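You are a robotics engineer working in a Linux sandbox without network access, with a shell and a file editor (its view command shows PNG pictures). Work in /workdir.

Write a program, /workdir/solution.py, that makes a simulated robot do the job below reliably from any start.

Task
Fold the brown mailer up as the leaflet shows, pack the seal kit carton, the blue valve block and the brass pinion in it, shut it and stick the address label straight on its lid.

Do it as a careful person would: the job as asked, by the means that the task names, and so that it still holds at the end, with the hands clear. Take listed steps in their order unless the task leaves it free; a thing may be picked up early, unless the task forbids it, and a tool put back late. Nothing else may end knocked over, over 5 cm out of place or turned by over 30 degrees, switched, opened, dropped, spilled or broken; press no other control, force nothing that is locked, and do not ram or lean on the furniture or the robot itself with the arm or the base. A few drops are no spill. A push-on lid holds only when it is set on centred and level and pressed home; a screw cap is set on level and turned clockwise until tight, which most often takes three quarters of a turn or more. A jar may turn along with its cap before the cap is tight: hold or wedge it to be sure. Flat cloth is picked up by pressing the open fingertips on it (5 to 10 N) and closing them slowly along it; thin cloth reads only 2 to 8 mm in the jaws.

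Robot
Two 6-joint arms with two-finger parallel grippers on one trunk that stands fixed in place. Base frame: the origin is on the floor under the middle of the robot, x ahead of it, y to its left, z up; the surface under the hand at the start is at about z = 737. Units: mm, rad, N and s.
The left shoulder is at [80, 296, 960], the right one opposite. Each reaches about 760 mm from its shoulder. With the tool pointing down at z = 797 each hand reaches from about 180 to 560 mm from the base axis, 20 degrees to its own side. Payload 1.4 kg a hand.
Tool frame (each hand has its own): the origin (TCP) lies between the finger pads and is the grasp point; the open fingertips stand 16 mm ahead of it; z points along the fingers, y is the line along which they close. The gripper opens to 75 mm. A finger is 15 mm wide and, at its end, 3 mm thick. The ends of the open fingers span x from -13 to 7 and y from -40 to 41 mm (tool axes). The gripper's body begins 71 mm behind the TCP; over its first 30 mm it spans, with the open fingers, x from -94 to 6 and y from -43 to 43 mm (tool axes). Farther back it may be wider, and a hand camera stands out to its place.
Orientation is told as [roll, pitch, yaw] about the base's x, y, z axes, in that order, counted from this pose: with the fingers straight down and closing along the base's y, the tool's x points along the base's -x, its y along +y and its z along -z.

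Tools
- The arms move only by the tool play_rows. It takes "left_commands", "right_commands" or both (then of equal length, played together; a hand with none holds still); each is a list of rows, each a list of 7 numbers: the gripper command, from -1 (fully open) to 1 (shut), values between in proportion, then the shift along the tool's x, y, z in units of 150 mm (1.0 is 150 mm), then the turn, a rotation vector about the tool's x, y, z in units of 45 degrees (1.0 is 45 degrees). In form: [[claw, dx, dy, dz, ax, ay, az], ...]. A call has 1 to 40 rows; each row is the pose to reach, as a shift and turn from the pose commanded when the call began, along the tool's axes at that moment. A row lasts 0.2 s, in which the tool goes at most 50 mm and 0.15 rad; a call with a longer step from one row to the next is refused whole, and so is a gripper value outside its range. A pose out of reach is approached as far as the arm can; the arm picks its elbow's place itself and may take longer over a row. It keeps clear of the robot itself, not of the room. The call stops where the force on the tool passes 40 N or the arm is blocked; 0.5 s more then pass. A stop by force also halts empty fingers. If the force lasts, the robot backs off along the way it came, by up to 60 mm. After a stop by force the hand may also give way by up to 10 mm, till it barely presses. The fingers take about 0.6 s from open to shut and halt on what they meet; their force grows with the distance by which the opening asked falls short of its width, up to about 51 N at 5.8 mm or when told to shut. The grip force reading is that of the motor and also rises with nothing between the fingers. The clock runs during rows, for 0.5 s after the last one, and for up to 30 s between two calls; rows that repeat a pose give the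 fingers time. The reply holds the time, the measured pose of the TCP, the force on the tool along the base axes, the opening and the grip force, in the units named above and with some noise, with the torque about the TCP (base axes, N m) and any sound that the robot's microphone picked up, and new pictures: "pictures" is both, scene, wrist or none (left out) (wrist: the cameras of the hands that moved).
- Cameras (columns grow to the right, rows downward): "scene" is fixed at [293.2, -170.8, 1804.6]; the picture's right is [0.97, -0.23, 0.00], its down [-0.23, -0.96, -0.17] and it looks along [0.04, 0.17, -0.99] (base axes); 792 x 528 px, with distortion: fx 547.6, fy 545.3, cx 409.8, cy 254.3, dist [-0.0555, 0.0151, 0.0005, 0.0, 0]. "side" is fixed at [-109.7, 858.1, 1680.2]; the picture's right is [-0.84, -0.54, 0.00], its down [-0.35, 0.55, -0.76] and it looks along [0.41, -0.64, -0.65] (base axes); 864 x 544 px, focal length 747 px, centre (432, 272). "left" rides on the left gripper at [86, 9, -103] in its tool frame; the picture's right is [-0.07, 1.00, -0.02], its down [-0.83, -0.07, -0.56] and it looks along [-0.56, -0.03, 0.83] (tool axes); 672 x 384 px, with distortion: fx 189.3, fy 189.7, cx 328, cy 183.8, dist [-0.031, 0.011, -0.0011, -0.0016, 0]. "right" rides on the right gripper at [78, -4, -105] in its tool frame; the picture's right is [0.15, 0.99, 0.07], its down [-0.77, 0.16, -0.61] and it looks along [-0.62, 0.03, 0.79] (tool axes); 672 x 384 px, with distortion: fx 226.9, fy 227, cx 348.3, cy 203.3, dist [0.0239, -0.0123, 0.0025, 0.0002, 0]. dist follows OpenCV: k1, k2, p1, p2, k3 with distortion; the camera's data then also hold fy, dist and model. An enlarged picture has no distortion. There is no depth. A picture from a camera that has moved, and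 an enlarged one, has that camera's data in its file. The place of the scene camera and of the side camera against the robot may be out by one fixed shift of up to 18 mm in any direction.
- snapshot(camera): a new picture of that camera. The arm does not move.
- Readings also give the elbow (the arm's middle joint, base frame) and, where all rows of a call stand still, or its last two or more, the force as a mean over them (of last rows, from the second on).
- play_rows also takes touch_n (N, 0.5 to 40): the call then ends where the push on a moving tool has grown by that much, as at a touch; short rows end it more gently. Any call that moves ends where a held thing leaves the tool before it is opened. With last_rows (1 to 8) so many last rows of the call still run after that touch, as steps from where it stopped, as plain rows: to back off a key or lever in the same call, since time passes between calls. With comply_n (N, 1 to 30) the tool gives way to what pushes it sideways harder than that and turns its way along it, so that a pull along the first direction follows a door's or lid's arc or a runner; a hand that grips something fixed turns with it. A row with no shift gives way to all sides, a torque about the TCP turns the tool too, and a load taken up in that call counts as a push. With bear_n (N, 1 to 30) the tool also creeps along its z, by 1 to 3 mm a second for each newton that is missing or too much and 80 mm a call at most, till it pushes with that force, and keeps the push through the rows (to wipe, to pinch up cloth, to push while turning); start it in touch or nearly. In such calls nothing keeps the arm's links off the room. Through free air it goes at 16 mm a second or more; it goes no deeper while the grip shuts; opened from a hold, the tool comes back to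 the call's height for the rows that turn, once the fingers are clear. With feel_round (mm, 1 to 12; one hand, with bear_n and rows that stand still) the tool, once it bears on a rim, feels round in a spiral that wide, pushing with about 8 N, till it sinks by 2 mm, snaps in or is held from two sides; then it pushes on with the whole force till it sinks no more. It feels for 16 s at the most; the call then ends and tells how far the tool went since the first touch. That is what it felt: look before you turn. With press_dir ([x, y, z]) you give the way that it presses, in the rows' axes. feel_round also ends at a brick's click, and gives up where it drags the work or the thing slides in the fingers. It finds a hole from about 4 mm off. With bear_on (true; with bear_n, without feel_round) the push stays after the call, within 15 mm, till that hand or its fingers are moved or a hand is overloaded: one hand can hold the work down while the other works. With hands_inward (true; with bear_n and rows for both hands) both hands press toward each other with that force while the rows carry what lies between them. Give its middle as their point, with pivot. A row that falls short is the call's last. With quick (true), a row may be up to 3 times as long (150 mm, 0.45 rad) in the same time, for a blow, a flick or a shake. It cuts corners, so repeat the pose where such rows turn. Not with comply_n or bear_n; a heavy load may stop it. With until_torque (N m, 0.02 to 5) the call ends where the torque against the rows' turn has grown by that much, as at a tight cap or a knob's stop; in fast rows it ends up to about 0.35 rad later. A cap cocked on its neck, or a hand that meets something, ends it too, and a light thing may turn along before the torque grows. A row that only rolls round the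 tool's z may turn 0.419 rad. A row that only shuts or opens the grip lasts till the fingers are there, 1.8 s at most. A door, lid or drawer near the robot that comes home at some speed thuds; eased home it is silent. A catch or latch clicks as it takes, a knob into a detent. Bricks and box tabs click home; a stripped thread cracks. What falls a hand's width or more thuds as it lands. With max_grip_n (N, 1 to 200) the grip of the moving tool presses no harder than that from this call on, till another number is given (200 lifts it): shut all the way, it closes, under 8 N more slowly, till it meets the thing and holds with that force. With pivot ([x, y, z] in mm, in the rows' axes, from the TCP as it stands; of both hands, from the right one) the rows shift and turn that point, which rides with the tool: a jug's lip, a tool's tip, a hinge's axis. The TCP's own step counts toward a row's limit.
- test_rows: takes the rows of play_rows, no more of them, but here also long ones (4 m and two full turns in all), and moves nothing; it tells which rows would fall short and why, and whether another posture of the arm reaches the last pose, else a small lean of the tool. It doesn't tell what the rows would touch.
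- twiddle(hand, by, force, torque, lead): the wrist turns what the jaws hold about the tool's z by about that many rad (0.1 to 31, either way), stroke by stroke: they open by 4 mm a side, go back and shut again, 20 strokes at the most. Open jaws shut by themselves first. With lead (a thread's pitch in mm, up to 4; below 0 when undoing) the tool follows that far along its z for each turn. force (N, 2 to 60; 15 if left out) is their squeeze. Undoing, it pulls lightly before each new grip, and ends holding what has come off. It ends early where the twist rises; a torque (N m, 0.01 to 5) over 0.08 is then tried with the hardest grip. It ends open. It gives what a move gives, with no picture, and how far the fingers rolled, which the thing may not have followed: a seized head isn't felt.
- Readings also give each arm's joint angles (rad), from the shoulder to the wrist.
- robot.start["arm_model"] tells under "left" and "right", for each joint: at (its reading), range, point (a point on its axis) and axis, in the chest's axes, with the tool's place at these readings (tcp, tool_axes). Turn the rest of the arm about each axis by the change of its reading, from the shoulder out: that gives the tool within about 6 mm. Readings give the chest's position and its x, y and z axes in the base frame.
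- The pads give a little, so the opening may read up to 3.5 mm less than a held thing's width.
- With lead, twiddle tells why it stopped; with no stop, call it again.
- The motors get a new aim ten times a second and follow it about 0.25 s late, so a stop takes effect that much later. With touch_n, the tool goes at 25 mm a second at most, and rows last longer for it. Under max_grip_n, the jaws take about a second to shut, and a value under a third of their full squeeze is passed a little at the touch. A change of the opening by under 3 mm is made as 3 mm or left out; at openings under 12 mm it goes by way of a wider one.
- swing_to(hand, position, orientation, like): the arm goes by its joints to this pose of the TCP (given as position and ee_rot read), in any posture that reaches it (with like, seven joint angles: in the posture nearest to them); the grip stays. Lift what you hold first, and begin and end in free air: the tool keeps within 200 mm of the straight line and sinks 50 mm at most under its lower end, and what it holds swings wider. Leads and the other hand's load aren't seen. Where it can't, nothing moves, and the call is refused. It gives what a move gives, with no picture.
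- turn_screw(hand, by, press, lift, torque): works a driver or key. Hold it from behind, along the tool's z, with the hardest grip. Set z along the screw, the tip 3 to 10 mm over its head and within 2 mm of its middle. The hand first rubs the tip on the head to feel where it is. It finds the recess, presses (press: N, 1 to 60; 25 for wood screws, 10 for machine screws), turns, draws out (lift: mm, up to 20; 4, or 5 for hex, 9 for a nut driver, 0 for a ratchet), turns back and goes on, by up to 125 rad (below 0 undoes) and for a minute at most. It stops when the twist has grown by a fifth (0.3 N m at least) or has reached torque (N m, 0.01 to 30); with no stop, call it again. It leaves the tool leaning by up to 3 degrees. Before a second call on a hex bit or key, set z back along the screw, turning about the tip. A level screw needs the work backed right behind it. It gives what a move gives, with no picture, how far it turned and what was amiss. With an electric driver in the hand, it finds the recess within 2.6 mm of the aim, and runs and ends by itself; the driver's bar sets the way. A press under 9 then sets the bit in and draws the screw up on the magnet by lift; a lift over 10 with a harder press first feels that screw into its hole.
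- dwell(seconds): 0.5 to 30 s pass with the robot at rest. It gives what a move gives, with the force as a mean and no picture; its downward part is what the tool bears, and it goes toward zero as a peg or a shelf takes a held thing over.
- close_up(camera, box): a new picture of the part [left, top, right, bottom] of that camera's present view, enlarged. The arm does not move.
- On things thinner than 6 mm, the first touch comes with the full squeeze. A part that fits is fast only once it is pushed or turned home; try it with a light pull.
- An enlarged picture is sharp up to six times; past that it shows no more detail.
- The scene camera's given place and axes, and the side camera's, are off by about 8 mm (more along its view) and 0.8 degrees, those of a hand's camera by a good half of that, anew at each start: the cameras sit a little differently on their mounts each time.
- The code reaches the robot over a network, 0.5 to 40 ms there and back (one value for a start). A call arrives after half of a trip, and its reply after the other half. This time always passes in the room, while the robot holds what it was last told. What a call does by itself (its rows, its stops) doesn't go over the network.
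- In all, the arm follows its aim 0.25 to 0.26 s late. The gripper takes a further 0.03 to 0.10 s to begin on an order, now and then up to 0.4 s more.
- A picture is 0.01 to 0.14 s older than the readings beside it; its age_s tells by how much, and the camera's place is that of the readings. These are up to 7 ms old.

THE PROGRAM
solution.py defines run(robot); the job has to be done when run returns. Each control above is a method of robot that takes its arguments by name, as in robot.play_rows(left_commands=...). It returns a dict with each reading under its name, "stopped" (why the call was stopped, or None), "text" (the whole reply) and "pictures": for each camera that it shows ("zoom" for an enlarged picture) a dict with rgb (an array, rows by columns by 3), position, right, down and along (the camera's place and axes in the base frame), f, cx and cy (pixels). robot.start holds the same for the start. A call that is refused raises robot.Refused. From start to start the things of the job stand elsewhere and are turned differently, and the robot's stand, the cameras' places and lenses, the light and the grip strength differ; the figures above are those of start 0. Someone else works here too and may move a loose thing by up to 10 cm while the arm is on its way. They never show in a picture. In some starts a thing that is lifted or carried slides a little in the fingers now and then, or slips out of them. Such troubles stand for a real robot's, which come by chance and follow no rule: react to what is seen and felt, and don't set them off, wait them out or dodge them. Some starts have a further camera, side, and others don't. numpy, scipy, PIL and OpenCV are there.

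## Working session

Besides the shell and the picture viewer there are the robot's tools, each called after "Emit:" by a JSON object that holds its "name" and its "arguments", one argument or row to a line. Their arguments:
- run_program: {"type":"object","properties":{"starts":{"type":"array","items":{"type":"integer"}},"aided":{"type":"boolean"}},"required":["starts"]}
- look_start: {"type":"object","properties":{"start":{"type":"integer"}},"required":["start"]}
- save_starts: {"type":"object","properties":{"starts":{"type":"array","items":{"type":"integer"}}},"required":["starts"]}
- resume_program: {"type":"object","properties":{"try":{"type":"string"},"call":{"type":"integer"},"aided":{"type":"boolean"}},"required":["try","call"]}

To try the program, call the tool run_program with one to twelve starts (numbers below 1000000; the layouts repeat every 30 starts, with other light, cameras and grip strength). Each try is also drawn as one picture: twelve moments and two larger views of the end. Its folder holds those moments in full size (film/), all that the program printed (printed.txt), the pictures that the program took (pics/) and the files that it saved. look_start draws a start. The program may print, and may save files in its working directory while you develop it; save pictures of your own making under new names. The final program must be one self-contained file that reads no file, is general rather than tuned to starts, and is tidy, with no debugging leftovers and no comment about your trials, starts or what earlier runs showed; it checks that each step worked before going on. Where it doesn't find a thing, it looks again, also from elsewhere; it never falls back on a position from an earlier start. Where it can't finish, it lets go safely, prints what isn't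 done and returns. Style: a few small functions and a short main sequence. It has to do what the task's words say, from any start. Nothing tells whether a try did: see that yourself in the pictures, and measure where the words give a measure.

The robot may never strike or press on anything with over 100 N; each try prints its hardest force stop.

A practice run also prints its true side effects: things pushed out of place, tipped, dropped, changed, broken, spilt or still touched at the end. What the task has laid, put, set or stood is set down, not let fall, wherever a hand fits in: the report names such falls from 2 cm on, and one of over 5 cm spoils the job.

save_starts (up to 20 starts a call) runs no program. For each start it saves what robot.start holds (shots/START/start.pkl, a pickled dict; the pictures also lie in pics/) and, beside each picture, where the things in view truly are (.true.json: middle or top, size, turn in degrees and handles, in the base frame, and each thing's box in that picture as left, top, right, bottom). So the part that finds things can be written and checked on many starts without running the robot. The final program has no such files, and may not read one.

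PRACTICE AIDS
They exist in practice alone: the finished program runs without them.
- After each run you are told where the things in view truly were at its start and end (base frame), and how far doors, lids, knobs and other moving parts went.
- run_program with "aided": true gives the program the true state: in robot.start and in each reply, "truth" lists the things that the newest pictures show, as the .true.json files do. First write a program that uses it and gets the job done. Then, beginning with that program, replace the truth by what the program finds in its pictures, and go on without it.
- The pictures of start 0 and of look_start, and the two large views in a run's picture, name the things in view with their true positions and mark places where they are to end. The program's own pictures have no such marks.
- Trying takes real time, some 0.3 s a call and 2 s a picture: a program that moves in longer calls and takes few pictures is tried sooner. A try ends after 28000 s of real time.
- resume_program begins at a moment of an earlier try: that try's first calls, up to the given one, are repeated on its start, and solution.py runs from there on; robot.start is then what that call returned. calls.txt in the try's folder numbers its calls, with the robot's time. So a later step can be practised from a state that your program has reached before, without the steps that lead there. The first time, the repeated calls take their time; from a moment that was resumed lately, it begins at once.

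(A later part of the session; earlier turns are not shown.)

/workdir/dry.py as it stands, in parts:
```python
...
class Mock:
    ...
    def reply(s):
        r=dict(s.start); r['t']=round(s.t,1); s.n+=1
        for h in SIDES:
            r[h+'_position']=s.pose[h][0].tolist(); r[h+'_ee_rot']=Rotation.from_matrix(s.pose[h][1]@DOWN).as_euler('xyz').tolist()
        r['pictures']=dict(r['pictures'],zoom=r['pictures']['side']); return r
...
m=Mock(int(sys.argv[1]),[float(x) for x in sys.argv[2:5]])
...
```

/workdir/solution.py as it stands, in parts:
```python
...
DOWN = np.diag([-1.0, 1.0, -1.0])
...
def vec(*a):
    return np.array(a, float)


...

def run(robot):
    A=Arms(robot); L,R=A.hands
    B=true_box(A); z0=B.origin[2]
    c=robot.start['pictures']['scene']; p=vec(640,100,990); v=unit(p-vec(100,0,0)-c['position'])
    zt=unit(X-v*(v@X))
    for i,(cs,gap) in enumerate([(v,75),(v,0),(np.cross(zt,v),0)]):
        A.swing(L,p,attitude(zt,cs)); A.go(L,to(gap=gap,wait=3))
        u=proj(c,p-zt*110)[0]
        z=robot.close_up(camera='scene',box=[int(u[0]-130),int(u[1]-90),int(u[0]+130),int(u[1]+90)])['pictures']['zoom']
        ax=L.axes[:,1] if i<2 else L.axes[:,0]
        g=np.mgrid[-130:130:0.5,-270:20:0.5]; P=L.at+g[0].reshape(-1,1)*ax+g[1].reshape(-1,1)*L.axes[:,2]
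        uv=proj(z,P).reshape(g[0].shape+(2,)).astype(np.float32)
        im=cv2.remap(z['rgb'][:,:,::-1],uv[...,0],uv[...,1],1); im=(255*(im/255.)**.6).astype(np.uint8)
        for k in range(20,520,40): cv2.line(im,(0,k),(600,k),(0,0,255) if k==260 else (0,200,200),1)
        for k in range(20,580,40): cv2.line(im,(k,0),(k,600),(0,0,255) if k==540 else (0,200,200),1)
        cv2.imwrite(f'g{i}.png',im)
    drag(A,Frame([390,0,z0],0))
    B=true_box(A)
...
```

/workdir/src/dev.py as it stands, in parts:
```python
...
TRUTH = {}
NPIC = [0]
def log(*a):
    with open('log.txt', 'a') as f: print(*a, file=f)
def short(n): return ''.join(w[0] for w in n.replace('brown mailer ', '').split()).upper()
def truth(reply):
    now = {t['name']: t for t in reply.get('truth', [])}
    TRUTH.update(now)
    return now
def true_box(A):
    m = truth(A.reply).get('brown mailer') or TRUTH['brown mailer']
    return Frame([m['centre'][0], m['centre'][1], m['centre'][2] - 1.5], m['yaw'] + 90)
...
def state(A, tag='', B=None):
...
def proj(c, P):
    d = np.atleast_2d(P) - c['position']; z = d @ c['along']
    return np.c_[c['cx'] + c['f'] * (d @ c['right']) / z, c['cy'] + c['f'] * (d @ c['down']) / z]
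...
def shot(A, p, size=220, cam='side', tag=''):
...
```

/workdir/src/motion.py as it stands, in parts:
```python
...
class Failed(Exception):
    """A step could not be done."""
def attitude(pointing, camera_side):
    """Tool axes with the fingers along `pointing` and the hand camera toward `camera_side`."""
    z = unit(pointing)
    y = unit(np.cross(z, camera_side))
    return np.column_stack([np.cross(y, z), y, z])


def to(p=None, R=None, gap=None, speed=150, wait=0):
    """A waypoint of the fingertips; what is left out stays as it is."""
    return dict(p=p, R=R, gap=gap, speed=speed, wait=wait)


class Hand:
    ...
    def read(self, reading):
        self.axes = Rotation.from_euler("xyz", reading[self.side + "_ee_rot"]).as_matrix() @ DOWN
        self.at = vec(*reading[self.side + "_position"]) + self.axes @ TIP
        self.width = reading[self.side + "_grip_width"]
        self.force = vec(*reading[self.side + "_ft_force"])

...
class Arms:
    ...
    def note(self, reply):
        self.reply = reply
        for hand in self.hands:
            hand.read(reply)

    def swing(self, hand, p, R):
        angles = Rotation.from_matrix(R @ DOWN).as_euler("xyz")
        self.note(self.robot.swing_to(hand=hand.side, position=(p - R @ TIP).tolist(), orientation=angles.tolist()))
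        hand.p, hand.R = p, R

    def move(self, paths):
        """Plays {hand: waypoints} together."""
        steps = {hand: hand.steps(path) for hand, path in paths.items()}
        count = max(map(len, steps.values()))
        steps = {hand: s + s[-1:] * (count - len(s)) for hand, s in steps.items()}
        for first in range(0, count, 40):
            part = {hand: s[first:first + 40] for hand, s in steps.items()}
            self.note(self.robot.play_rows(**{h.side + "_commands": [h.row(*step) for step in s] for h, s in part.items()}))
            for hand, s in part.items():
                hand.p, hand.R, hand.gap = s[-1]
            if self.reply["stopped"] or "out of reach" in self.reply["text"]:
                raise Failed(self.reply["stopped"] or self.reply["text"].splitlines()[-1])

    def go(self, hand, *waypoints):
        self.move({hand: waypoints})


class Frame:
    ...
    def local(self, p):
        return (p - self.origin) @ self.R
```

```bash
cd /workdir; ./last; d=$(ls -d runs/* | tail -1); python3 -c "
import cv2,numpy as np
cv2.imwrite('pics/m.png',np.hstack([cv2.imread(f'$d/g{i}.png') for i in range(3)]))"
```

```text
runs/007_start0
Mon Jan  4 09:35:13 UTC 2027
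[press] 13.0 l=(1,139,3 e -1,1,-7)F0,0,5 r=(1,-138,2 e -1,-2,-6)F-5,-2,3 box=382,15,739,-6,0 
[drag] 14.1 l=(4,143,3 e -4,-3,-7)F-2,2,3 r=(-7,-134,2 e 7,-6,-6)F-4,0,3 box=385,9,739,-5,0 
[drag] 14.9 l=(3,141,4 e -5,-5,-8)F1,2,3 r=(1,-138,2 e 7,-6,-6)F-3,-0,2 box=387,7,739,-4,0 
[drag] 15.6 l=(2,141,4 e -7,-6,-8)F0,2,2 r=(2,-140,2 e 6,-4,-6)F-3,0,3 
[up] 16.7 l=(2,143,42 e 1,-2,1)F0,0,-2 r=(0,-140,38 e 2,0,4)F-5,-1,-1 
[hold] 19.4 l=(-93,179,2 e -2,1,-6)F-1,1,7 r=(31,-59,2 e -1,-1,-24)F-4,-1,8 
[edge] 21.2 l=(-91,170,2 e -4,-20,-5)F-1,8,9 
[a15] 22.3 l=(-96,153,7 e 1,-5,3)F0,1,-1 r=(31,-60,2 e -1,0,-24)F-3,-2,8 box=384,2,739,0,0 
[a30] 23.2 l=(-97,148,18 e 2,-3,3)F-3,2,-1 
[a45] 24.1 l=(-96,141,26 e 1,-3,3)F-1,1,-4 
[90] 25.5 l=(-95,109,39 e -0,1,-1)F-4,2,0 
[rel] 26.6 l=(-96,177,39 e 1,3,-1)F5,-4,-3 
[135] 28.6 l=(-96,69,40 e 1,1,-2)F-5,4,0 
[rel] 30.1 l=(-93,180,49 e -2,0,1)F-2,-1,0 
[5s] 35.6  
[fw] 40.1 l=(-150,78,-1 e -5,2,-3)F-1,0,6 
[edge] 41.9 l=(-143,78,-1 e 23,2,-2)F-8,0,8 box=384,2,739,-1,0 
[a15] 43.0 l=(-124,80,12 e 4,0,2)F0,-0,-1 r=(33,-59,2 e -3,-1,-24)F-2,-2,10 box=388,4,739,-2,0 
[a30] 44.1 l=(-119,79,22 e 4,1,4)F0,-0,-1 
[a45] 45.2 l=(-110,80,34 e 4,0,3)F-1,-0,-2 
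[90] 46.6 l=(-74,80,49 e 3,-0,-1)F-2,2,0 
[rel] 47.7 l=(-149,79,46 e -1,1,2)F5,-5,-3 
```

View /workdir/pics/m.png

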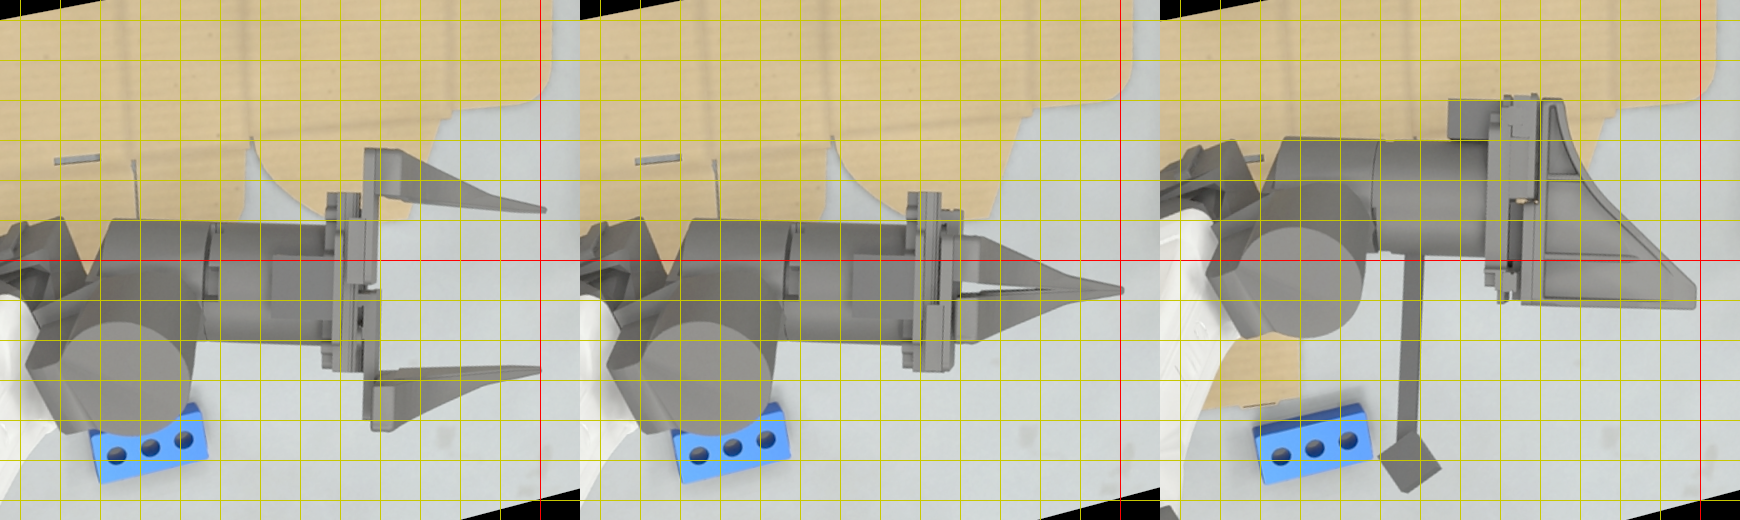

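```bash
cd /workdir
python3 - <<'E'
s=open('src/motion.py').read()
s=s.replace('''            if self.reply["stopped"] or "out of reach" in self.reply["text"]:
                raise Failed(self.reply["stopped"] or self.reply["text"].splitlines()[-1])''','''            short = [line for line in self.reply["text"].splitlines() if "out of reach" in line]
            if self.reply["stopped"] or short:
                raise Failed(self.reply["stopped"] or short[0])''')
open('src/motion.py','w').write(s)
s=open('src/dev.py').read()
s+='''
def run(robot):
    import traceback
    A = Arms(robot)
    try: main(A)
    except Exception as e:
        log('EXC', e, [f'{f.name}:{f.lineno}' for f in traceback.extract_tb(e.__traceback__)]); state(A, 'exc')
def sind(a): return np.sin(np.radians(a))
def cosd(a): return np.cos(np.radians(a))
'''
open('src/dev.py','w').write(s)
E
cat > exp/e4.py <<'E'

def main(A):
    L,R=A.hands; robot=A.robot
    B=true_box(A)
    A.swing(R,B(-90,-80,100),attitude(-Z,vec(-.3,-1,0)))
    A.go(R,to(B(-90,-80,20),gap=0),to(B(-90,-80,-35),speed=60))
    A.swing(L,B(-90,180,100),DOWN)
    for name,tilt,gap,push in [('pad15',15,75,14),('pad35',35,75,14),('shut0',0,0,14),('pad55',55,40,14)]:
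        B=true_box(A)
        RL=B.R@attitude(vec(0,-sind(tilt),-cosd(tilt)),-X); off=RL[:,1]*gap/2
        P=lambda y,z: B(-90,y,z)-off
        A.go(L,to(P(180,30),RL,gap),to(P(180,-3),speed=60)); state(A,name,B)
        z=B.local(L.at+off)[2]-1.5
        A.go(L,to(P(165-push,z),speed=30)); state(A,'edge',B); log('  finger',B.local(L.at+off))
        shot(A,B(-90,165,5),60,tag=name)
        for h in (2,4,6,9,13,18,24):
            A.go(L,to(P(105-push+np.sqrt(3600-h*h),z+h),speed=30)); state(A,f'h{h}',B)
        if TRUTH['brown mailer left front ear']['now']>5: shot(A,B(-90,165,5),60,tag=name)
        A.go(L,to(P(185,24))); state(A,'rel',B)
        if TRUTH['brown mailer left front ear']['now']>1:
            A.go(L,to(P(185,60)),to(B(-90,150,60),B.R@DOWN,0),to(B(-90,150,-8),speed=60),to(B(-90,150,40))); state(A,'flat',B)
E
./mk exp/e4.py; python3 dry.py 0; cat /tmp/dry/log.txt | grep EXC
```

```text
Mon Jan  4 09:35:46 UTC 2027
dry ok: t 43 calls 48
```

Emit:
{"name": "run_program", "arguments": {
  "starts": [0],
  "aided": true
}}

```text
start 0: the program ran to its end; ended at 58 s after 56 calls; force stops 0; side effects: sp box front is still touched; picture: runs/008_start0/film.png
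truly, at the start (base frame, mm): brown mailer middle [382.0, 15.0, 739.0], turned -96.0 degrees; seal kit carton middle [328.0, 345.0, 746.0], turned 45.0 degrees; brown mailer inside top [386.0, 15.0, 740.0], turned -96.0 degrees; blue valve block middle [481.0, 296.0, 745.0], turned -13.0 degrees; brass pinion middle [250.0, 260.0, 745.0], turned 61.0 degrees; address label middle [371.0, -345.0, 812.0], turned -84.0 degrees; label feeder middle [406.0, -342.0, 775.0], turned -84.0 degrees; brown mailer left front ear middle [297.0, 161.0, 739.0], turned to -0.0 degrees (shut 90.0, open 0.0); brown mailer left inner wall middle [408.0, 238.0, 739.0], turned to 0.0 degrees (shut 90.0, open 0.0); brown mailer left wall top middle [403.0, 199.0, 739.0], turned to 0.0 degrees (shut 90.0, open 0.0); brown mailer left outer wall middle [399.0, 160.0, 739.0], turned to 0.0 degrees (shut 90.0, open 0.0); brown mailer right inner wall middle [357.0, -207.0, 739.0], turned to 0.0 degrees (shut 90.0, open 0.0); brown mailer right wall top middle [362.0, -168.0, 739.0], turned to 0.0 degrees (shut 90.0, open 0.0); brown mailer front wall middle [280.0, 27.0, 739.0], turned to 0.0 degrees (shut 90.0, open 0.0); brown mailer left back ear middle [499.0, 138.0, 739.0], turned to 0.0 degrees (shut 90.0, open 0.0); brown mailer right outer wall middle [366.0, -129.0, 739.0], turned to -0.0 degrees (shut 90.0, open 0.0)
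truly, at the end (base frame, mm): brown mailer middle [383.0, 15.0, 739.0], turned -96.0 degrees; seal kit carton middle [328.0, 345.0, 746.0], turned 45.0 degrees; brown mailer inside top [387.0, 14.0, 740.0], turned -96.0 degrees; blue valve block middle [481.0, 296.0, 745.0], turned -13.0 degrees; brass pinion middle [250.0, 260.0, 745.0], turned 61.0 degrees; address label middle [371.0, -345.0, 812.0], turned -84.0 degrees; brown mailer left front ear middle [296.0, 160.0, 740.0], turned to 2.8 degrees (shut 90.0, open 0.0); brown mailer right front ear middle [266.0, -108.0, 739.0], turned to 0.0 degrees (shut 90.0, open 0.0); brown mailer front wall middle [280.0, 26.0, 739.0], turned to 0.0 degrees (shut 90.0, open 0.0); brown mailer left outer wall middle [399.0, 159.0, 739.0], turned to 0.0 degrees (shut 90.0, open 0.0); brown mailer right outer wall middle [366.0, -129.0, 739.0], turned to 0.0 degrees (shut 90.0, open 0.0); brown mailer left wall top middle [403.0, 198.0, 739.0], turned to -0.0 degrees (shut 90.0, open 0.0); brown mailer right wall top middle [362.0, -169.0, 739.0], turned to -0.0 degrees (shut 90.0, open 0.0); brown mailer left inner wall middle [407.0, 237.0, 739.0], turned to -0.0 degrees (shut 90.0, open 0.0); brown mailer right inner wall middle [358.0, -208.0, 739.0], turned to -0.0 degrees (shut 90.0, open 0.0); brown mailer right back ear middle [469.0, -131.0, 739.0], turned to 0.0 degrees (shut 90.0, open 0.0)
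truly, parts that move: brown mailer left front ear turns from 90 (shut) to 0 (open) degrees: -0 at the start, -0 to 18.4 on the way, 2.8 at the end; brown mailer left inner wall turns from 90 (shut) to 0 (open) degrees: 0 at the start, 0 to 0 on the way, -0 at the end; brown mailer left wall top turns from 90 (shut) to 0 (open) degrees: 0 at the start, 0 to 0 on the way, -0 at the end; brown mailer left outer wall turns from 90 (shut) to 0 (open) degrees: 0 at the start, 0 to 0 on the way, 0 at the end; brown mailer right inner wall turns from 90 (shut) to 0 (open) degrees: 0 at the start, 0 to 0 on the way, -0 at the end; brown mailer right wall top turns from 90 (shut) to 0 (open) degrees: 0 at the start, 0 to 0 on the way, -0 at the end; brown mailer front wall turns from 90 (shut) to 0 (open) degrees: 0 at the start, 0 to 0 on the way, 0 at the end; brown mailer left back ear turns from 90 (shut) to 0 (open) degrees: 0 at the start, 0 to 0 on the way, -0 at the end
```

```bash
cd /workdir; ./last
```

```text
runs/008_start0
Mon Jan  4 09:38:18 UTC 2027
[pad15] 6.5 l=(-90,144,10 e -0,0,-3)F0,0,6 r=(-89,-78,1 e -1,-2,-36)F-4,-3,22 box=382,15,739,-6,0 
[edge] 8.0 l=(-91,136,8 e 1,-22,1)F-2,6,4 
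  finger [-90.6 172.6  -1.8]
[h2] 8.8 l=(-91,136,8 e 1,-22,2)F2,5,-0 
[h4] 9.6 l=(-91,136,8 e 1,-22,5)F2,5,-1 
[h6] 10.3 l=(-93,136,8 e 3,-22,6)F1,6,0 
[h9] 11.0 l=(-93,136,10 e 3,-22,7)F1,5,-2 LFE=2 
[h13] 11.7 l=(-93,136,14 e 3,-23,7)F0,5,-1 LFE=6 
[h18] 12.5 l=(-93,135,20 e 3,-23,7)F1,6,-1 LFE=11 
[h24] 13.4 l=(-93,134,26 e 3,-24,7)F0,4,-2 LFE=16 
[rel] 14.3 l=(-87,149,32 e -3,-0,1)F0,-1,-0 LFE=1 
[flat] 17.3 l=(-92,149,38 e 2,1,2)F0,1,-2 
[pad35] 19.4 l=(-87,149,24 e -3,-0,-5)F-3,1,8 
[edge] 20.9 l=(-85,137,22 e -5,-17,1)F1,9,5 
  finger [-85.4 168.    0.2]
[h2] 21.7 l=(-86,137,22 e -4,-17,3)F3,8,3 
[h4] 22.4 l=(-86,137,22 e -4,-17,5)F4,7,2 
[h6] 23.1 l=(-86,137,21 e -4,-17,7)F5,7,0 
[h9] 23.9 l=(-86,137,22 e -4,-18,9)F3,6,-2 LFE=2 
[h13] 24.6 l=(-86,137,25 e -4,-18,10)F3,6,-1 LFE=4 
[h18] 25.3 l=(-86,136,30 e -4,-19,10)F4,6,-0 LFE=9 
[h24] 26.3 l=(-87,135,35 e -3,-20,12)F0,7,-0 LFE=14 
[rel] 27.2 l=(-89,154,44 e -1,0,2)F-2,-1,0 LFE=2 
[flat] 30.8 l=(-91,149,39 e 1,1,1)F0,1,-4 LFE=1 
[shut0] 32.3 l=(-89,179,0 e -1,1,-3)F0,-0,4 
[edge] 33.8 l=(-90,176,1 e 0,-25,-2)F-0,8,3 
  finger [-90.1 176.3   1.1]
[h2] 34.6 l=(-90,176,1 e 0,-25,-1)F-0,7,2 
[h4] 35.3 l=(-90,176,1 e 0,-26,1)F0,7,-0 
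[h6] 36.0 l=(-90,176,2 e 0,-26,3)F2,6,-0 
[h9] 36.8 l=(-90,176,5 e 0,-26,3)F1,6,-1 LFE=4 
[h13] 37.5 l=(-90,176,8 e 0,-26,3)F1,6,-1 LFE=7 
[h18] 38.2 l=(-90,175,14 e 0,-26,3)F1,6,-1 LFE=13 
[h24] 39.1 l=(-90,173,20 e 0,-27,3)F0,7,-1 LFE=18 
[rel] 40.1 l=(-89,188,23 e -1,-3,1)F3,-2,-2 LFE=3 
[flat] 43.0 l=(-90,152,37 e 0,-2,3)F-0,1,-2 
[pad55] 45.5 l=(-90,169,25 e -0,-0,-11)F-2,3,8 
[edge] 47.3 l=(-85,154,23 e -5,-15,0)F1,11,4 
  finger [-84.7 165.5   6.6]
[h2] 48.0 l=(-85,154,23 e -5,-14,2)F1,11,4 
[h4] 48.8 l=(-85,154,23 e -5,-14,4)F1,11,2 
[h6] 49.5 l=(-86,154,23 e -4,-14,6)F2,8,-0 
[h9] 50.2 l=(-86,153,23 e -4,-14,9)F2,9,1 
[h13] 51.0 l=(-87,153,25 e -3,-15,11)F4,8,-4 LFE=4 
[h18] 51.7 l=(-87,153,29 e -3,-16,12)F-0,8,-1 box=383,15,739,-6,0 LFE=8 
[h24] 52.6 l=(-86,151,34 e -4,-17,13)F2,9,0 LFE=12 
[rel] 53.6 l=(-90,175,38 e -0,-1,3)F-4,-2,1 LFE=5 
[flat] 57.5 l=(-93,148,35 e 3,2,5)F0,1,-2 LFE=3 
```

```bash
cd /workdir; cat > exp/e5.py <<'E'

def lift(A,h,hinge,out,length,R,push=20,upto=45,tag=''):
    """hinge: point on the table under the hinge; out: direction to the free edge"""
    A.go(h,to(hinge+out*(length+18)+30*Z,R,0),to(hinge+out*(length+18)-3*Z,speed=60))
    z=h.at[2]-hinge[2]-1.5
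    A.go(h,to(hinge+out*(length-push)+z*Z,speed=40)); r=(h.at-hinge)@out; log('  edge at',round(r,1),'z',round(z+1.5,1))
    A.go(h,*[to(hinge+(r-push)*(out*cosd(a)+Z*sind(a))+Z*(z+6),speed=40) for a in np.linspace(8,upto,5)]); state(A,tag+' lift')

def main(A):
    L,R=A.hands; robot=A.robot
    B=true_box(A)
    A.swing(R,B(-40,-70,100),attitude(vec(0,.4,-1),vec(-.3,-1,0)))
    A.go(R,to(B(-40,-70,20),gap=0),to(B(-40,-70,-35),speed=60))
    A.swing(L,B(-90,180,100),DOWN)
    lift(A,L,B(-90,105,0),B.R@Y,64,B.R@DOWN,tag='ear')
    A.go(L,to(B(-90,185,30))); state(A,'rel',B)
    A.go(L,to(B(-90,185,12)),to(B(-90,150,12)),to(B(-90,112,35),speed=60)); state(A,'90',B)
    A.go(L,to(B(-90,180,25))); state(A,'rel',B)
    A.go(L,to(B(-90,112,35)),to(B(-90,85,35),speed=60)); state(A,'120',B)
    A.go(L,to(B(-90,112,45)),to(B(-90,170,45))); state(A,'rel',B)
    A.note(robot.dwell(seconds=3)); state(A,'3s',B)
    A.go(L,to(B(-90,112,35)),to(B(-90,85,35),speed=60)); state(A,'120',B)
    A.note(robot.dwell(seconds=3)); state(A,'3s',B)
    A.go(L,to(B(-90,112,45)),to(B(-90,170,45))); state(A,'rel',B)
    A.go(L,to(B(-90,170,100)),to(B(90,190,100)))
    B=true_box(A)
    A.go(R,to(B(-40,-70,20)),to(B(50,-60,20)),to(B(50,-60,-35),speed=60))
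    lift(A,L,B(90,105,0),B.R@Y,64,B.R@DOWN,tag='ear')
    A.go(L,to(B(90,112,35),speed=60),to(B(90,85,35),speed=60)); state(A,'120',B)
    A.go(L,to(B(90,112,45)),to(B(90,170,45))); state(A,'rel',B)
    B=true_box(A)
    A.move({R:[to(B(50,-60,20)),to(B(45,-10,20)),to(B(45,-10,-40),speed=60)],L:[to(B(90,170,100)),to(B(-150,170,100),B.R@attitude(-Z,Y)),to(B(-158,50,100))]})
    lift(A,L,B(-66.5,50,0),-B.R@X,73,B.R@attitude(-Z,Y),tag='front')
    A.go(L,to(B(-73,70,45),speed=60)); state(A,'90',B)
    A.go(L,to(B(-140,70,45))); state(A,'rel',B)
    shot(A,B(0,50,30),200,tag='front',cam='scene')
    A.go(L,to(B(-73,80,45)),to(B(-50,80,45),speed=60)); state(A,'120',B)
    A.go(L,to(B(-73,80,50)),to(B(-140,80,50))); state(A,'rel',B)
    A.go(L,to(B(-140,80,110)),to(B(0,280,110),B.R@DOWN))
    B=true_box(A)
    lift(A,L,B(0,108,0),B.R@Y,150,B.R@DOWN,tag='side',upto=30)
    shot(A,B(0,150,30),200,tag='side')
    A.go(L,to(B(0,280,60))); state(A,'rel',B)
    shot(A,B(0,150,30),200,tag='side')
E
./mk exp/e5.py; python3 dry.py 0; cat /tmp/dry/log.txt | grep EXC
```

```text
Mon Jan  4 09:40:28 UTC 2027
dry ok: t 57 calls 40
```

Emit:
{"name": "run_program", "arguments": {
  "starts": [0],
  "aided": true
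}}

```text
start 0: the program ran to its end; ended at 54 s after 31 calls; force stops 0; side effects: sp box is still touched; picture: runs/009_start0/film.png
truly, at the start (base frame, mm): brown mailer middle [382.0, 15.0, 739.0], turned -96.0 degrees; seal kit carton middle [328.0, 345.0, 746.0], turned 45.0 degrees; brown mailer inside top [386.0, 15.0, 740.0], turned -96.0 degrees; blue valve block middle [481.0, 296.0, 745.0], turned -13.0 degrees; brass pinion middle [250.0, 260.0, 745.0], turned 61.0 degrees; address label middle [371.0, -345.0, 812.0], turned -84.0 degrees; label feeder middle [406.0, -342.0, 775.0], turned -84.0 degrees; brown mailer left front ear middle [297.0, 161.0, 739.0], turned to -0.0 degrees (shut 90.0, open 0.0); brown mailer left inner wall middle [408.0, 238.0, 739.0], turned to 0.0 degrees (shut 90.0, open 0.0); brown mailer left wall top middle [403.0, 199.0, 739.0], turned to 0.0 degrees (shut 90.0, open 0.0); brown mailer left outer wall middle [399.0, 160.0, 739.0], turned to 0.0 degrees (shut 90.0, open 0.0); brown mailer right inner wall middle [357.0, -207.0, 739.0], turned to 0.0 degrees (shut 90.0, open 0.0); brown mailer right wall top middle [362.0, -168.0, 739.0], turned to 0.0 degrees (shut 90.0, open 0.0); brown mailer front wall middle [280.0, 27.0, 739.0], turned to 0.0 degrees (shut 90.0, open 0.0); brown mailer left back ear middle [499.0, 138.0, 739.0], turned to 0.0 degrees (shut 90.0, open 0.0); brown mailer right outer wall middle [366.0, -129.0, 739.0], turned to -0.0 degrees (shut 90.0, open 0.0)
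truly, at the end (base frame, mm): brown mailer middle [388.0, 19.0, 739.0], turned -97.0 degrees; seal kit carton middle [328.0, 345.0, 746.0], turned 45.0 degrees; brown mailer inside top [392.0, 18.0, 740.0], turned -97.0 degrees; blue valve block middle [481.0, 296.0, 745.0], turned -13.0 degrees; brass pinion middle [250.0, 260.0, 745.0], turned 61.0 degrees; address label middle [371.0, -345.0, 812.0], turned -84.0 degrees; brown mailer back wall middle [490.0, 6.0, 739.0], turned to 0.0 degrees (shut 90.0, open 0.0); brown mailer front wall middle [286.0, 32.0, 739.0], turned to 1.2 degrees (shut 90.0, open 0.0); brown mailer left front ear middle [304.0, 165.0, 739.0], turned to 0.2 degrees (shut 90.0, open 0.0); brown mailer right back ear middle [472.0, -128.0, 739.0], turned to 0.0 degrees (shut 90.0, open 0.0); brown mailer left outer wall middle [406.0, 163.0, 739.0], turned to 0.0 degrees (shut 90.0, open 0.0); brown mailer right outer wall middle [370.0, -125.0, 739.0], turned to 0.0 degrees (shut 90.0, open 0.0); brown mailer left back ear middle [503.0, 125.0, 765.0], turned to 60.9 degrees (shut 90.0, open 0.0); brown mailer left wall top middle [411.0, 202.0, 739.0], turned to 0.0 degrees (shut 90.0, open 0.0); brown mailer lid middle [591.0, -7.0, 739.0], turned to -0.0 degrees (shut 90.0, open 0.0); brown mailer right wall top middle [365.0, -165.0, 739.0], turned to 0.0 degrees (shut 90.0, open 0.0)
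truly, parts that move: brown mailer left front ear turns from 90 (shut) to 0 (open) degrees: -0 at the start, -0 to 0.2 on the way, 0.2 at the end; brown mailer left inner wall turns from 90 (shut) to 0 (open) degrees: 0 at the start, 0 to 0 on the way, -0 at the end; brown mailer left wall top turns from 90 (shut) to 0 (open) degrees: 0 at the start, 0 to 0 on the way, 0 at the end; brown mailer left outer wall turns from 90 (shut) to 0 (open) degrees: 0 at the start, 0 to 0 on the way, 0 at the end; brown mailer right inner wall turns from 90 (shut) to 0 (open) degrees: 0 at the start, 0 to 0 on the way, -0 at the end; brown mailer right wall top turns from 90 (shut) to 0 (open) degrees: 0 at the start, 0 to 0 on the way, 0 at the end; brown mailer front wall turns from 90 (shut) to 0 (open) degrees: 0 at the start, 0 to 1.3 on the way, 1.2 at the end; brown mailer left back ear turns from 90 (shut) to 0 (open) degrees: 0 at the start, 0 to 117.6 on the way, 60.9 at the end
```

```bash
cd /workdir; ./last
```

```text
runs/009_start0
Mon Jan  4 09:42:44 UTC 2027
  edge at 71.5 z 0.2
[ear lift] 10.4 l=(306,170,776 e 1,-5,3)F0,0,-1 r=(336,-48,742 e -1,-2,-39)F-6,-7,27 box=382,16,739,-6,0 
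[rel] 11.4 l=(-93,186,29 e 3,-1,1)F-1,-0,-0 
[90] 13.3 l=(-92,115,32 e 2,-3,3)F-1,2,0 
[rel] 14.4 l=(-90,183,23 e -0,-3,2)F6,-2,-2 
[120] 16.1 l=(-90,87,34 e -0,-2,1)F-3,3,1 box=383,16,739,-6,0 
[rel] 17.3 l=(-90,170,45 e -0,-0,-0)F3,-2,-1 
[3s] 20.8  
[120] 22.3 l=(-90,88,37 e 0,-3,-2)F-4,4,2 
[3s] 25.8  
[rel] 26.9 l=(-88,168,45 e -2,2,0)F4,-1,-0 
  edge at 65.7 z 0.9
[ear lift] 37.0 l=(490,168,772 e -3,-25,3)F-1,5,0 r=(425,-46,742 e 2,-3,-39)F-7,-5,19 LBE=30 
[120] 38.7 l=(90,87,60 e 0,-2,-25)F-5,1,5 LBE=118 
[rel] 39.8 l=(88,168,47 e 2,2,-2)F10,-3,0 LBE=61 
  edge at 69.7 z 1.0
[front lift] 50.0 l=(282,75,775 e 5,1,3)F-2,0,-2 r=(430,4,742 e -4,-3,-45)F-6,-5,17 box=388,19,739,-7,0 FW=1 
[90] 51.1 l=(-77,67,44 e 4,3,1)F1,-2,-0 
[rel] 52.2 l=(-141,70,45 e 1,0,-0)F4,-4,-1 
EXC left hand out of reach, approached as far as the arm can: row 4 (row 4: the arm would meet the other arm; short by 5.0 mm and 0.0 rad) ['run:186', 'main:227', 'go:124', 'move:121']
[exc] 53.6 l=(322,100,784 e 20,1,-1)F-3,2,1 ['left hand out of reach, approached as far as the arm can: row 4 (row 4: the arm would meet the other arm; short by 5.0 mm and 0.0 rad)']
```

```bash
cd /workdir; cat > exp/e6.py <<'E'

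def lift(A,h,hinge,out,length,cam,tilt=35,gap=30,push=18,upto=45,tag=''):
    R=attitude(-out*sind(tilt)-Z*cosd(tilt),cam); off=R[:,1]*np.sign(R[:,1]@out)*gap/2
    A.go(h,to(hinge+out*(length+18)+30*Z-off,R,gap),to(hinge+out*(length+18)-1*Z-off,speed=60))
    z=(h.at+off-hinge)[2]-1.5
    A.go(h,to(hinge+out*(length-push)+z*Z-off,speed=40)); r=(h.at+off-hinge)@out; log('  edge at',round(r,1),'z',round(z+1.5,1))
    A.go(h,*[to(hinge+(r-push)*(out*cosd(a)+Z*sind(a))+Z*(z+8)-off,speed=40) for a in np.linspace(5,upto,5)]); state(A,tag+' lift')

def main(A):
    L,R=A.hands; robot=A.robot
    B=true_box(A)
    A.swing(R,B(-40,-80,100),attitude(vec(0,.5,-1),vec(-1,0,0)))
    A.go(R,to(B(-40,-80,20),gap=0),to(B(-40,-80,-25),speed=60))
    A.swing(L,B(-90,180,100),DOWN)
    lift(A,L,B(-90,105,0),B.R@Y,64,-B.R@X,tag='ear')
    A.go(L,to(B(-90,190,80))); state(A,'rel',B)
    T=lambda t:B.R@attitude(vec(0,-sind(t),-cosd(t)),-X)
    A.go(L,to(B(-90,185,8),T(45),0),to(B(-90,150,8)),to(B(-90,135,30),speed=60)); state(A,'60',B)
    A.go(L,to(B(-90,180,25))); state(A,'rel',B)
    A.go(L,to(B(-90,180,10)),to(B(-90,140,20)),to(B(-90,108,40),speed=60)); state(A,'90',B)
    A.go(L,to(B(-90,180,35))); state(A,'rel',B)
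    A.note(robot.dwell(seconds=3)); state(A,'3s',B)
    A.go(L,to(B(-90,150,25)),to(B(-90,108,40)),to(B(-90,85,40),speed=60)); state(A,'120',B)
    A.go(L,to(B(-90,112,45)),to(B(-90,170,45))); state(A,'rel',B)
    A.go(L,to(B(-90,108,40)),to(B(-90,85,40),speed=60)); state(A,'120',B)
    A.note(robot.dwell(seconds=3)); state(A,'3s',B)
    A.go(L,to(B(-90,112,45)),to(B(-90,170,45))); state(A,'rel',B)
    A.go(L,to(B(-90,108,40)),to(B(-90,85,40),speed=60),to(B(-90,68,22),speed=60)); state(A,'150',B)
    A.go(L,to(B(-90,85,40)),to(B(-90,112,45)),to(B(-90,170,45))); state(A,'rel',B)
    A.go(L,to(B(-90,180,100)),to(B(0,280,100)))
    B=true_box(A)
    lift(A,L,B(0,108,0),B.R@Y,150,-B.R@X,tag='side',upto=30)
    shot(A,B(0,150,30),200,tag='side')
    A.go(L,to(B(0,280,110))); state(A,'rel',B)
    shot(A,B(0,150,30),200,tag='side')
E
./mk exp/e6.py; python3 dry.py 0; cat /tmp/dry/log.txt | grep EXC
```

```text
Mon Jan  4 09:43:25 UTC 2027
dry ok: t 35 calls 27
```

Emit:
{"name": "run_program", "arguments": {
  "starts": [0],
  "aided": true
}}

```text
start 0: the program ran to its end; ended at 43 s after 27 calls; force stops 0; side effects: sp box is still touched; picture: runs/010_start0/film.png
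truly, at the start (base frame, mm): brown mailer middle [382.0, 15.0, 739.0], turned -96.0 degrees; seal kit carton middle [328.0, 345.0, 746.0], turned 45.0 degrees; brown mailer inside top [386.0, 15.0, 740.0], turned -96.0 degrees; blue valve block middle [481.0, 296.0, 745.0], turned -13.0 degrees; brass pinion middle [250.0, 260.0, 745.0], turned 61.0 degrees; address label middle [371.0, -345.0, 812.0], turned -84.0 degrees; label feeder middle [406.0, -342.0, 775.0], turned -84.0 degrees; brown mailer left front ear middle [297.0, 161.0, 739.0], turned to -0.0 degrees (shut 90.0, open 0.0); brown mailer left inner wall middle [408.0, 238.0, 739.0], turned to 0.0 degrees (shut 90.0, open 0.0); brown mailer left wall top middle [403.0, 199.0, 739.0], turned to 0.0 degrees (shut 90.0, open 0.0); brown mailer left outer wall middle [399.0, 160.0, 739.0], turned to 0.0 degrees (shut 90.0, open 0.0); brown mailer right inner wall middle [357.0, -207.0, 739.0], turned to 0.0 degrees (shut 90.0, open 0.0); brown mailer right wall top middle [362.0, -168.0, 739.0], turned to 0.0 degrees (shut 90.0, open 0.0); brown mailer front wall middle [280.0, 27.0, 739.0], turned to 0.0 degrees (shut 90.0, open 0.0); brown mailer left back ear middle [499.0, 138.0, 739.0], turned to 0.0 degrees (shut 90.0, open 0.0); brown mailer right outer wall middle [366.0, -129.0, 739.0], turned to -0.0 degrees (shut 90.0, open 0.0)
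truly, at the end (base frame, mm): brown mailer middle [384.0, 20.0, 739.0], turned -97.0 degrees; seal kit carton middle [328.0, 345.0, 746.0], turned 45.0 degrees; brown mailer inside top [388.0, 19.0, 740.0], turned -97.0 degrees; blue valve block middle [481.0, 296.0, 745.0], turned -13.0 degrees; brass pinion middle [250.0, 260.0, 745.0], turned 61.0 degrees; address label middle [371.0, -345.0, 812.0], turned -84.0 degrees; brown mailer right outer wall middle [367.0, -124.0, 739.0], turned to 0.0 degrees (shut 90.0, open 0.0); brown mailer right front ear middle [267.0, -103.0, 739.0], turned to 0.0 degrees (shut 90.0, open 0.0); brown mailer right wall top middle [363.0, -164.0, 739.0], turned to -0.0 degrees (shut 90.0, open 0.0); brown mailer front wall middle [282.0, 32.0, 739.0], turned to 0.0 degrees (shut 90.0, open 0.0); brown mailer left inner wall middle [409.0, 243.0, 739.0], turned to -0.0 degrees (shut 90.0, open 0.0); brown mailer right inner wall middle [358.0, -203.0, 739.0], turned to -0.0 degrees (shut 90.0, open 0.0); brown mailer right back ear middle [469.0, -126.0, 739.0], turned to 0.0 degrees (shut 90.0, open 0.0); brown mailer left wall top middle [405.0, 204.0, 739.0], turned to -0.0 degrees (shut 90.0, open 0.0); brown mailer back wall middle [486.0, 8.0, 739.0], turned to -0.0 degrees (shut 90.0, open 0.0); brown mailer left outer wall middle [400.0, 164.0, 739.0], turned to 0.0 degrees (shut 90.0, open 0.0)
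truly, parts that move: brown mailer left front ear turns from 90 (shut) to 0 (open) degrees: -0 at the start, -0 to 0.3 on the way, -0 at the end; brown mailer left inner wall turns from 90 (shut) to 0 (open) degrees: 0 at the start, 0 to 0 on the way, -0 at the end; brown mailer left wall top turns from 90 (shut) to 0 (open) degrees: 0 at the start, 0 to 0 on the way, -0 at the end; brown mailer left outer wall turns from 90 (shut) to 0 (open) degrees: 0 at the start, 0 to 0 on the way, 0 at the end; brown mailer right inner wall turns from 90 (shut) to 0 (open) degrees: 0 at the start, 0 to 0 on the way, -0 at the end; brown mailer right wall top turns from 90 (shut) to 0 (open) degrees: 0 at the start, 0 to 0 on the way, -0 at the end; brown mailer front wall turns from 90 (shut) to 0 (open) degrees: 0 at the start, 0 to 0 on the way, 0 at the end; brown mailer left back ear turns from 90 (shut) to 0 (open) degrees: 0 at the start, 0 to 0 on the way, 0 at the end
```

```bash
cd /workdir; ./last
```

```text
runs/010_start0
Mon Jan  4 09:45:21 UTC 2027
  edge at 66.0 z 3.5
[ear lift] 10.5 l=(305,155,786 e 1,-4,4)F0,0,-2 r=(336,-55,741 e -2,-5,-28)F-3,-6,16 box=383,19,739,-6,0 
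[rel] 11.6 l=(-93,188,78 e 3,2,2)F-2,-1,0 
[60] 13.8 l=(-90,137,28 e -0,-2,2)F2,1,-2 
[rel] 14.7 l=(-91,180,25 e 1,-0,-0)F-3,-2,2 box=384,19,739,-6,0 
[90] 16.6 l=(-91,108,38 e 1,-0,2)F2,1,-1 
[rel] 17.7 l=(-90,178,38 e -0,2,-3)F-1,-0,-2 
[3s] 21.2 box=384,19,739,-7,0 
[120] 23.0 l=(-90,86,41 e -0,-1,-1)F2,1,-0 
[rel] 24.1 l=(-89,166,47 e -1,4,-2)F-3,-1,1 
[120] 25.6 l=(-90,86,41 e 0,-1,-1)F2,0,-1 
[3s] 29.1  
[rel] 30.3 l=(-90,170,45 e -0,0,-0)F-2,-1,3 
[150] 32.4 l=(-87,68,24 e -3,0,-2)F-2,1,3 
[rel] 33.7 l=(-90,168,45 e -0,2,-0)F-4,-2,1 box=384,20,739,-7,0 
  edge at 146.5 z 5.6
[side lift] 41.6 l=(408,228,818 e 1,-3,5)F-0,1,-1 
[rel] 42.9 l=(-1,279,112 e 1,1,-2)F-6,-4,-1 
```

```bash
cd /workdir; cat > exp/e7.py <<'E'

def main(A):
    L,R=A.hands; robot=A.robot
    B=true_box(A)
    A.swing(R,B(-40,-80,100),attitude(-Z,vec(-1,-1,0)))
    A.go(R,to(B(-40,-80,20),gap=0),to(B(-40,-80,-35),speed=60))
    A.swing(L,B(-90,180,100),DOWN)
    ang=lambda: (truth(A.reply), f"{TRUTH['brown mailer left front ear']['now']:.0f}/{TRUTH['brown mailer front wall']['now']:.0f}")[1]
    for i,(tilt,gap,push,speed) in enumerate([(35,30,18,10),(35,30,18,40),(35,75,18,10),(35,75,18,40),(15,40,18,10),(15,40,18,40),(15,40,35,40),(25,40,35,40),(35,40,30,40),(45,40,25,40),(55,40,20,40),(5,75,35,40),(0,0,40,40),(15,0,35,40)]):
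        B=true_box(A)
        RL=B.R@attitude(vec(0,-sind(tilt),-cosd(tilt)),-X); off=RL[:,1]*gap/2
        P=lambda y,z: B(-90,y,z)-off
        f=lambda: np.round(B.local(L.at+off)[1:],1)
        A.go(L,to(P(182,15),RL,gap),to(P(182,-5),speed=60)); out=[f()]
        A.go(L,to(P(168-push,-5),speed=60)); out+=[f(),np.round(L.force[1:])]
        if i in (0,4,10):
            u=proj(robot.snapshot(camera='left')['pictures']['left'],L.at+off)[0]; NPIC[0]+=1
            cv2.imwrite(f's{NPIC[0]:02d}.jpg',robot.close_up(camera='left',box=[int(u[0]-56),int(u[1]-32),int(u[0]+56),int(u[1]+32)])['pictures']['zoom']['rgb'][:,:,::-1])
        A.go(L,to(P(168-push,18),speed=speed)); out+=[f(),np.round(L.force[1:]),ang()]
        A.go(L,to(P(185,12))); out+=[ang()]
        log(tilt,gap,push,speed,*out)
E
./mk exp/e7.py; python3 dry.py 0; cat /tmp/dry/log.txt | grep EXC
```

```text
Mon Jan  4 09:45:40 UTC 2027
dry ok: t 75 calls 65
```

Emit:
{"name": "run_program", "arguments": {
  "starts": [0],
  "aided": true
}}

```text
start 0: the program ran to its end; ended at 50 s after 42 calls; force stops 1, the hardest at 50 N; side effects: none; picture: runs/011_start0/film.png
truly, at the start (base frame, mm): brown mailer middle [382.0, 15.0, 739.0], turned -96.0 degrees; seal kit carton middle [328.0, 345.0, 746.0], turned 45.0 degrees; brown mailer inside top [386.0, 15.0, 740.0], turned -96.0 degrees; blue valve block middle [481.0, 296.0, 745.0], turned -13.0 degrees; brass pinion middle [250.0, 260.0, 745.0], turned 61.0 degrees; address label middle [371.0, -345.0, 812.0], turned -84.0 degrees; label feeder middle [406.0, -342.0, 775.0], turned -84.0 degrees; brown mailer left front ear middle [297.0, 161.0, 739.0], turned to -0.0 degrees (shut 90.0, open 0.0); brown mailer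 left inner wall middle [408.0, 238.0, 739.0], turned to 0.0 degrees (shut 90.0, open 0.0); brown mailer left wall top middle [403.0, 199.0, 739.0], turned to 0.0 degrees (shut 90.0, open 0.0); brown mailer left outer wall middle [399.0, 160.0, 739.0], turned to 0.0 degrees (shut 90.0, open 0.0); brown mailer right inner wall middle [357.0, -207.0, 739.0], turned to 0.0 degrees (shut 90.0, open 0.0); brown mailer right wall top middle [362.0, -168.0, 739.0], turned to 0.0 degrees (shut 90.0, open 0.0); brown mailer front wall middle [280.0, 27.0, 739.0], turned to 0.0 degrees (shut 90.0, open 0.0); brown mailer left back ear middle [499.0, 138.0, 739.0], turned to 0.0 degrees (shut 90.0, open 0.0); brown mailer right outer wall middle [366.0, -129.0, 739.0], turned to -0.0 degrees (shut 90.0, open 0.0)
truly, at the end (base frame, mm): brown mailer middle [380.0, 7.0, 739.0], turned -93.0 degrees; seal kit carton middle [328.0, 345.0, 746.0], turned 45.0 degrees; brown mailer inside top [384.0, 7.0, 740.0], turned -93.0 degrees; blue valve block middle [481.0, 296.0, 745.0], turned -13.0 degrees; brass pinion middle [250.0, 260.0, 745.0], turned 61.0 degrees; address label middle [371.0, -345.0, 812.0], turned -84.0 degrees; brown mailer left front ear middle [284.0, 147.0, 739.0], turned to 0.8 degrees (shut 90.0, open 0.0); brown mailer right outer wall middle [373.0, -138.0, 739.0], turned to 0.0 degrees (shut 90.0, open 0.0); brown mailer right front ear middle [272.0, -123.0, 739.0], turned to 0.0 degrees (shut 90.0, open 0.0); brown mailer left outer wall middle [386.0, 152.0, 739.0], turned to 0.0 degrees (shut 90.0, open 0.0); brown mailer left wall top middle [388.0, 192.0, 739.0], turned to 0.0 degrees (shut 90.0, open 0.0); brown mailer front wall middle [277.0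, 12.0, 739.0], turned to 0.0 degrees (shut 90.0, open 0.0); brown mailer left inner wall middle [390.0, 231.0, 739.0], turned to 0.0 degrees (shut 90.0, open 0.0); brown mailer right wall top middle [372.0, -177.0, 739.0], turned to -0.0 degrees (shut 90.0, open 0.0); brown mailer right inner wall middle [370.0, -217.0, 739.0], turned to 0.0 degrees (shut 90.0, open 0.0); brown mailer right back ear middle [475.0, -132.0, 739.0], turned to 0.0 degrees (shut 90.0, open 0.0)
truly, parts that move: brown mailer left front ear turns from 90 (shut) to 0 (open) degrees: -0 at the start, -0 to 7.4 on the way, 0.8 at the end; brown mailer left inner wall turns from 90 (shut) to 0 (open) degrees: 0 at the start, 0 to 0 on the way, 0 at the end; brown mailer left wall top turns from 90 (shut) to 0 (open) degrees: 0 at the start, 0 to 0 on the way, 0 at the end; brown mailer left outer wall turns from 90 (shut) to 0 (open) degrees: 0 at the start, 0 to 0 on the way, 0 at the end; brown mailer right inner wall turns from 90 (shut) to 0 (open) degrees: 0 at the start, 0 to 0 on the way, 0 at the end; brown mailer right wall top turns from 90 (shut) to 0 (open) degrees: 0 at the start, 0 to 0 on the way, -0 at the end; brown mailer front wall turns from 90 (shut) to 0 (open) degrees: 0 at the start, 0 to 0 on the way, 0 at the end; brown mailer left back ear turns from 90 (shut) to 0 (open) degrees: 0 at the start, 0 to 0 on the way, 0 at the end
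```

```bash
cd /workdir; ./last
```

```text
runs/011_start0
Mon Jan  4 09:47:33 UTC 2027
35 30 18 10 [180.9   3.9] [165.5   2.5] [ 8. 13.] [152.8  14.9] [1. 1.] 1/0 1/0
35 30 18 40 [184.    3.6] [171.9   2.4] [13. 15.] [157.6  12.4] [ 1. -2.] 1/0 1/0
35 75 18 10 [182.7   2.3] [179.5  -1.4] [15. 16.] [165.8   7.4] [ 4. -1.] 7/0 0/0
35 75 18 40 [184.1   2. ] [181.3  -1.9] [14. 15.] [152.3  14.8] [-0. -2.] -0/0 -0/0
15 40 18 10 [181.4   0.8] [179.9  -1.2] [ 9. 10.] [153.4  15.4] [ 2. -1.] -0/0 -0/0
15 40 18 40 [181.9   0.6] [180.6  -1.6] [11. 12.] [154.6  13.9] [ 0. -3.] -0/0 -0/0
15 40 35 40 [183.2   0.7] [177.8  -2.5] [11. 11.] [139.5  15.3] [ 0. -1.] -0/0 -0/0
25 40 35 40 [180.4   1.5] [177.3  -1.9] [16. 20.] [144.9  12. ] [ 0. -1.] 1/0 1/0
EXC stopped in row 3 (left hand): the force on the tool passed its limit at 50 N (the readings are from after the stop); the commanded pose is now the measured one ['run:186', 'main:209', 'go:124', 'move:121']
[exc] 50.5 l=(301,164,748 e -4,-30,19)F0,0,1 r=(334,-65,741 e -0,5,-39)F1,0,1 box=380,7,739,-3,0 LFE=1 ['stops so far: 1, the hardest at 50 N', 'stopped in row 3 (left hand): the force on the tool passed its limit at 50 N (the readings are from after the stop)
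```

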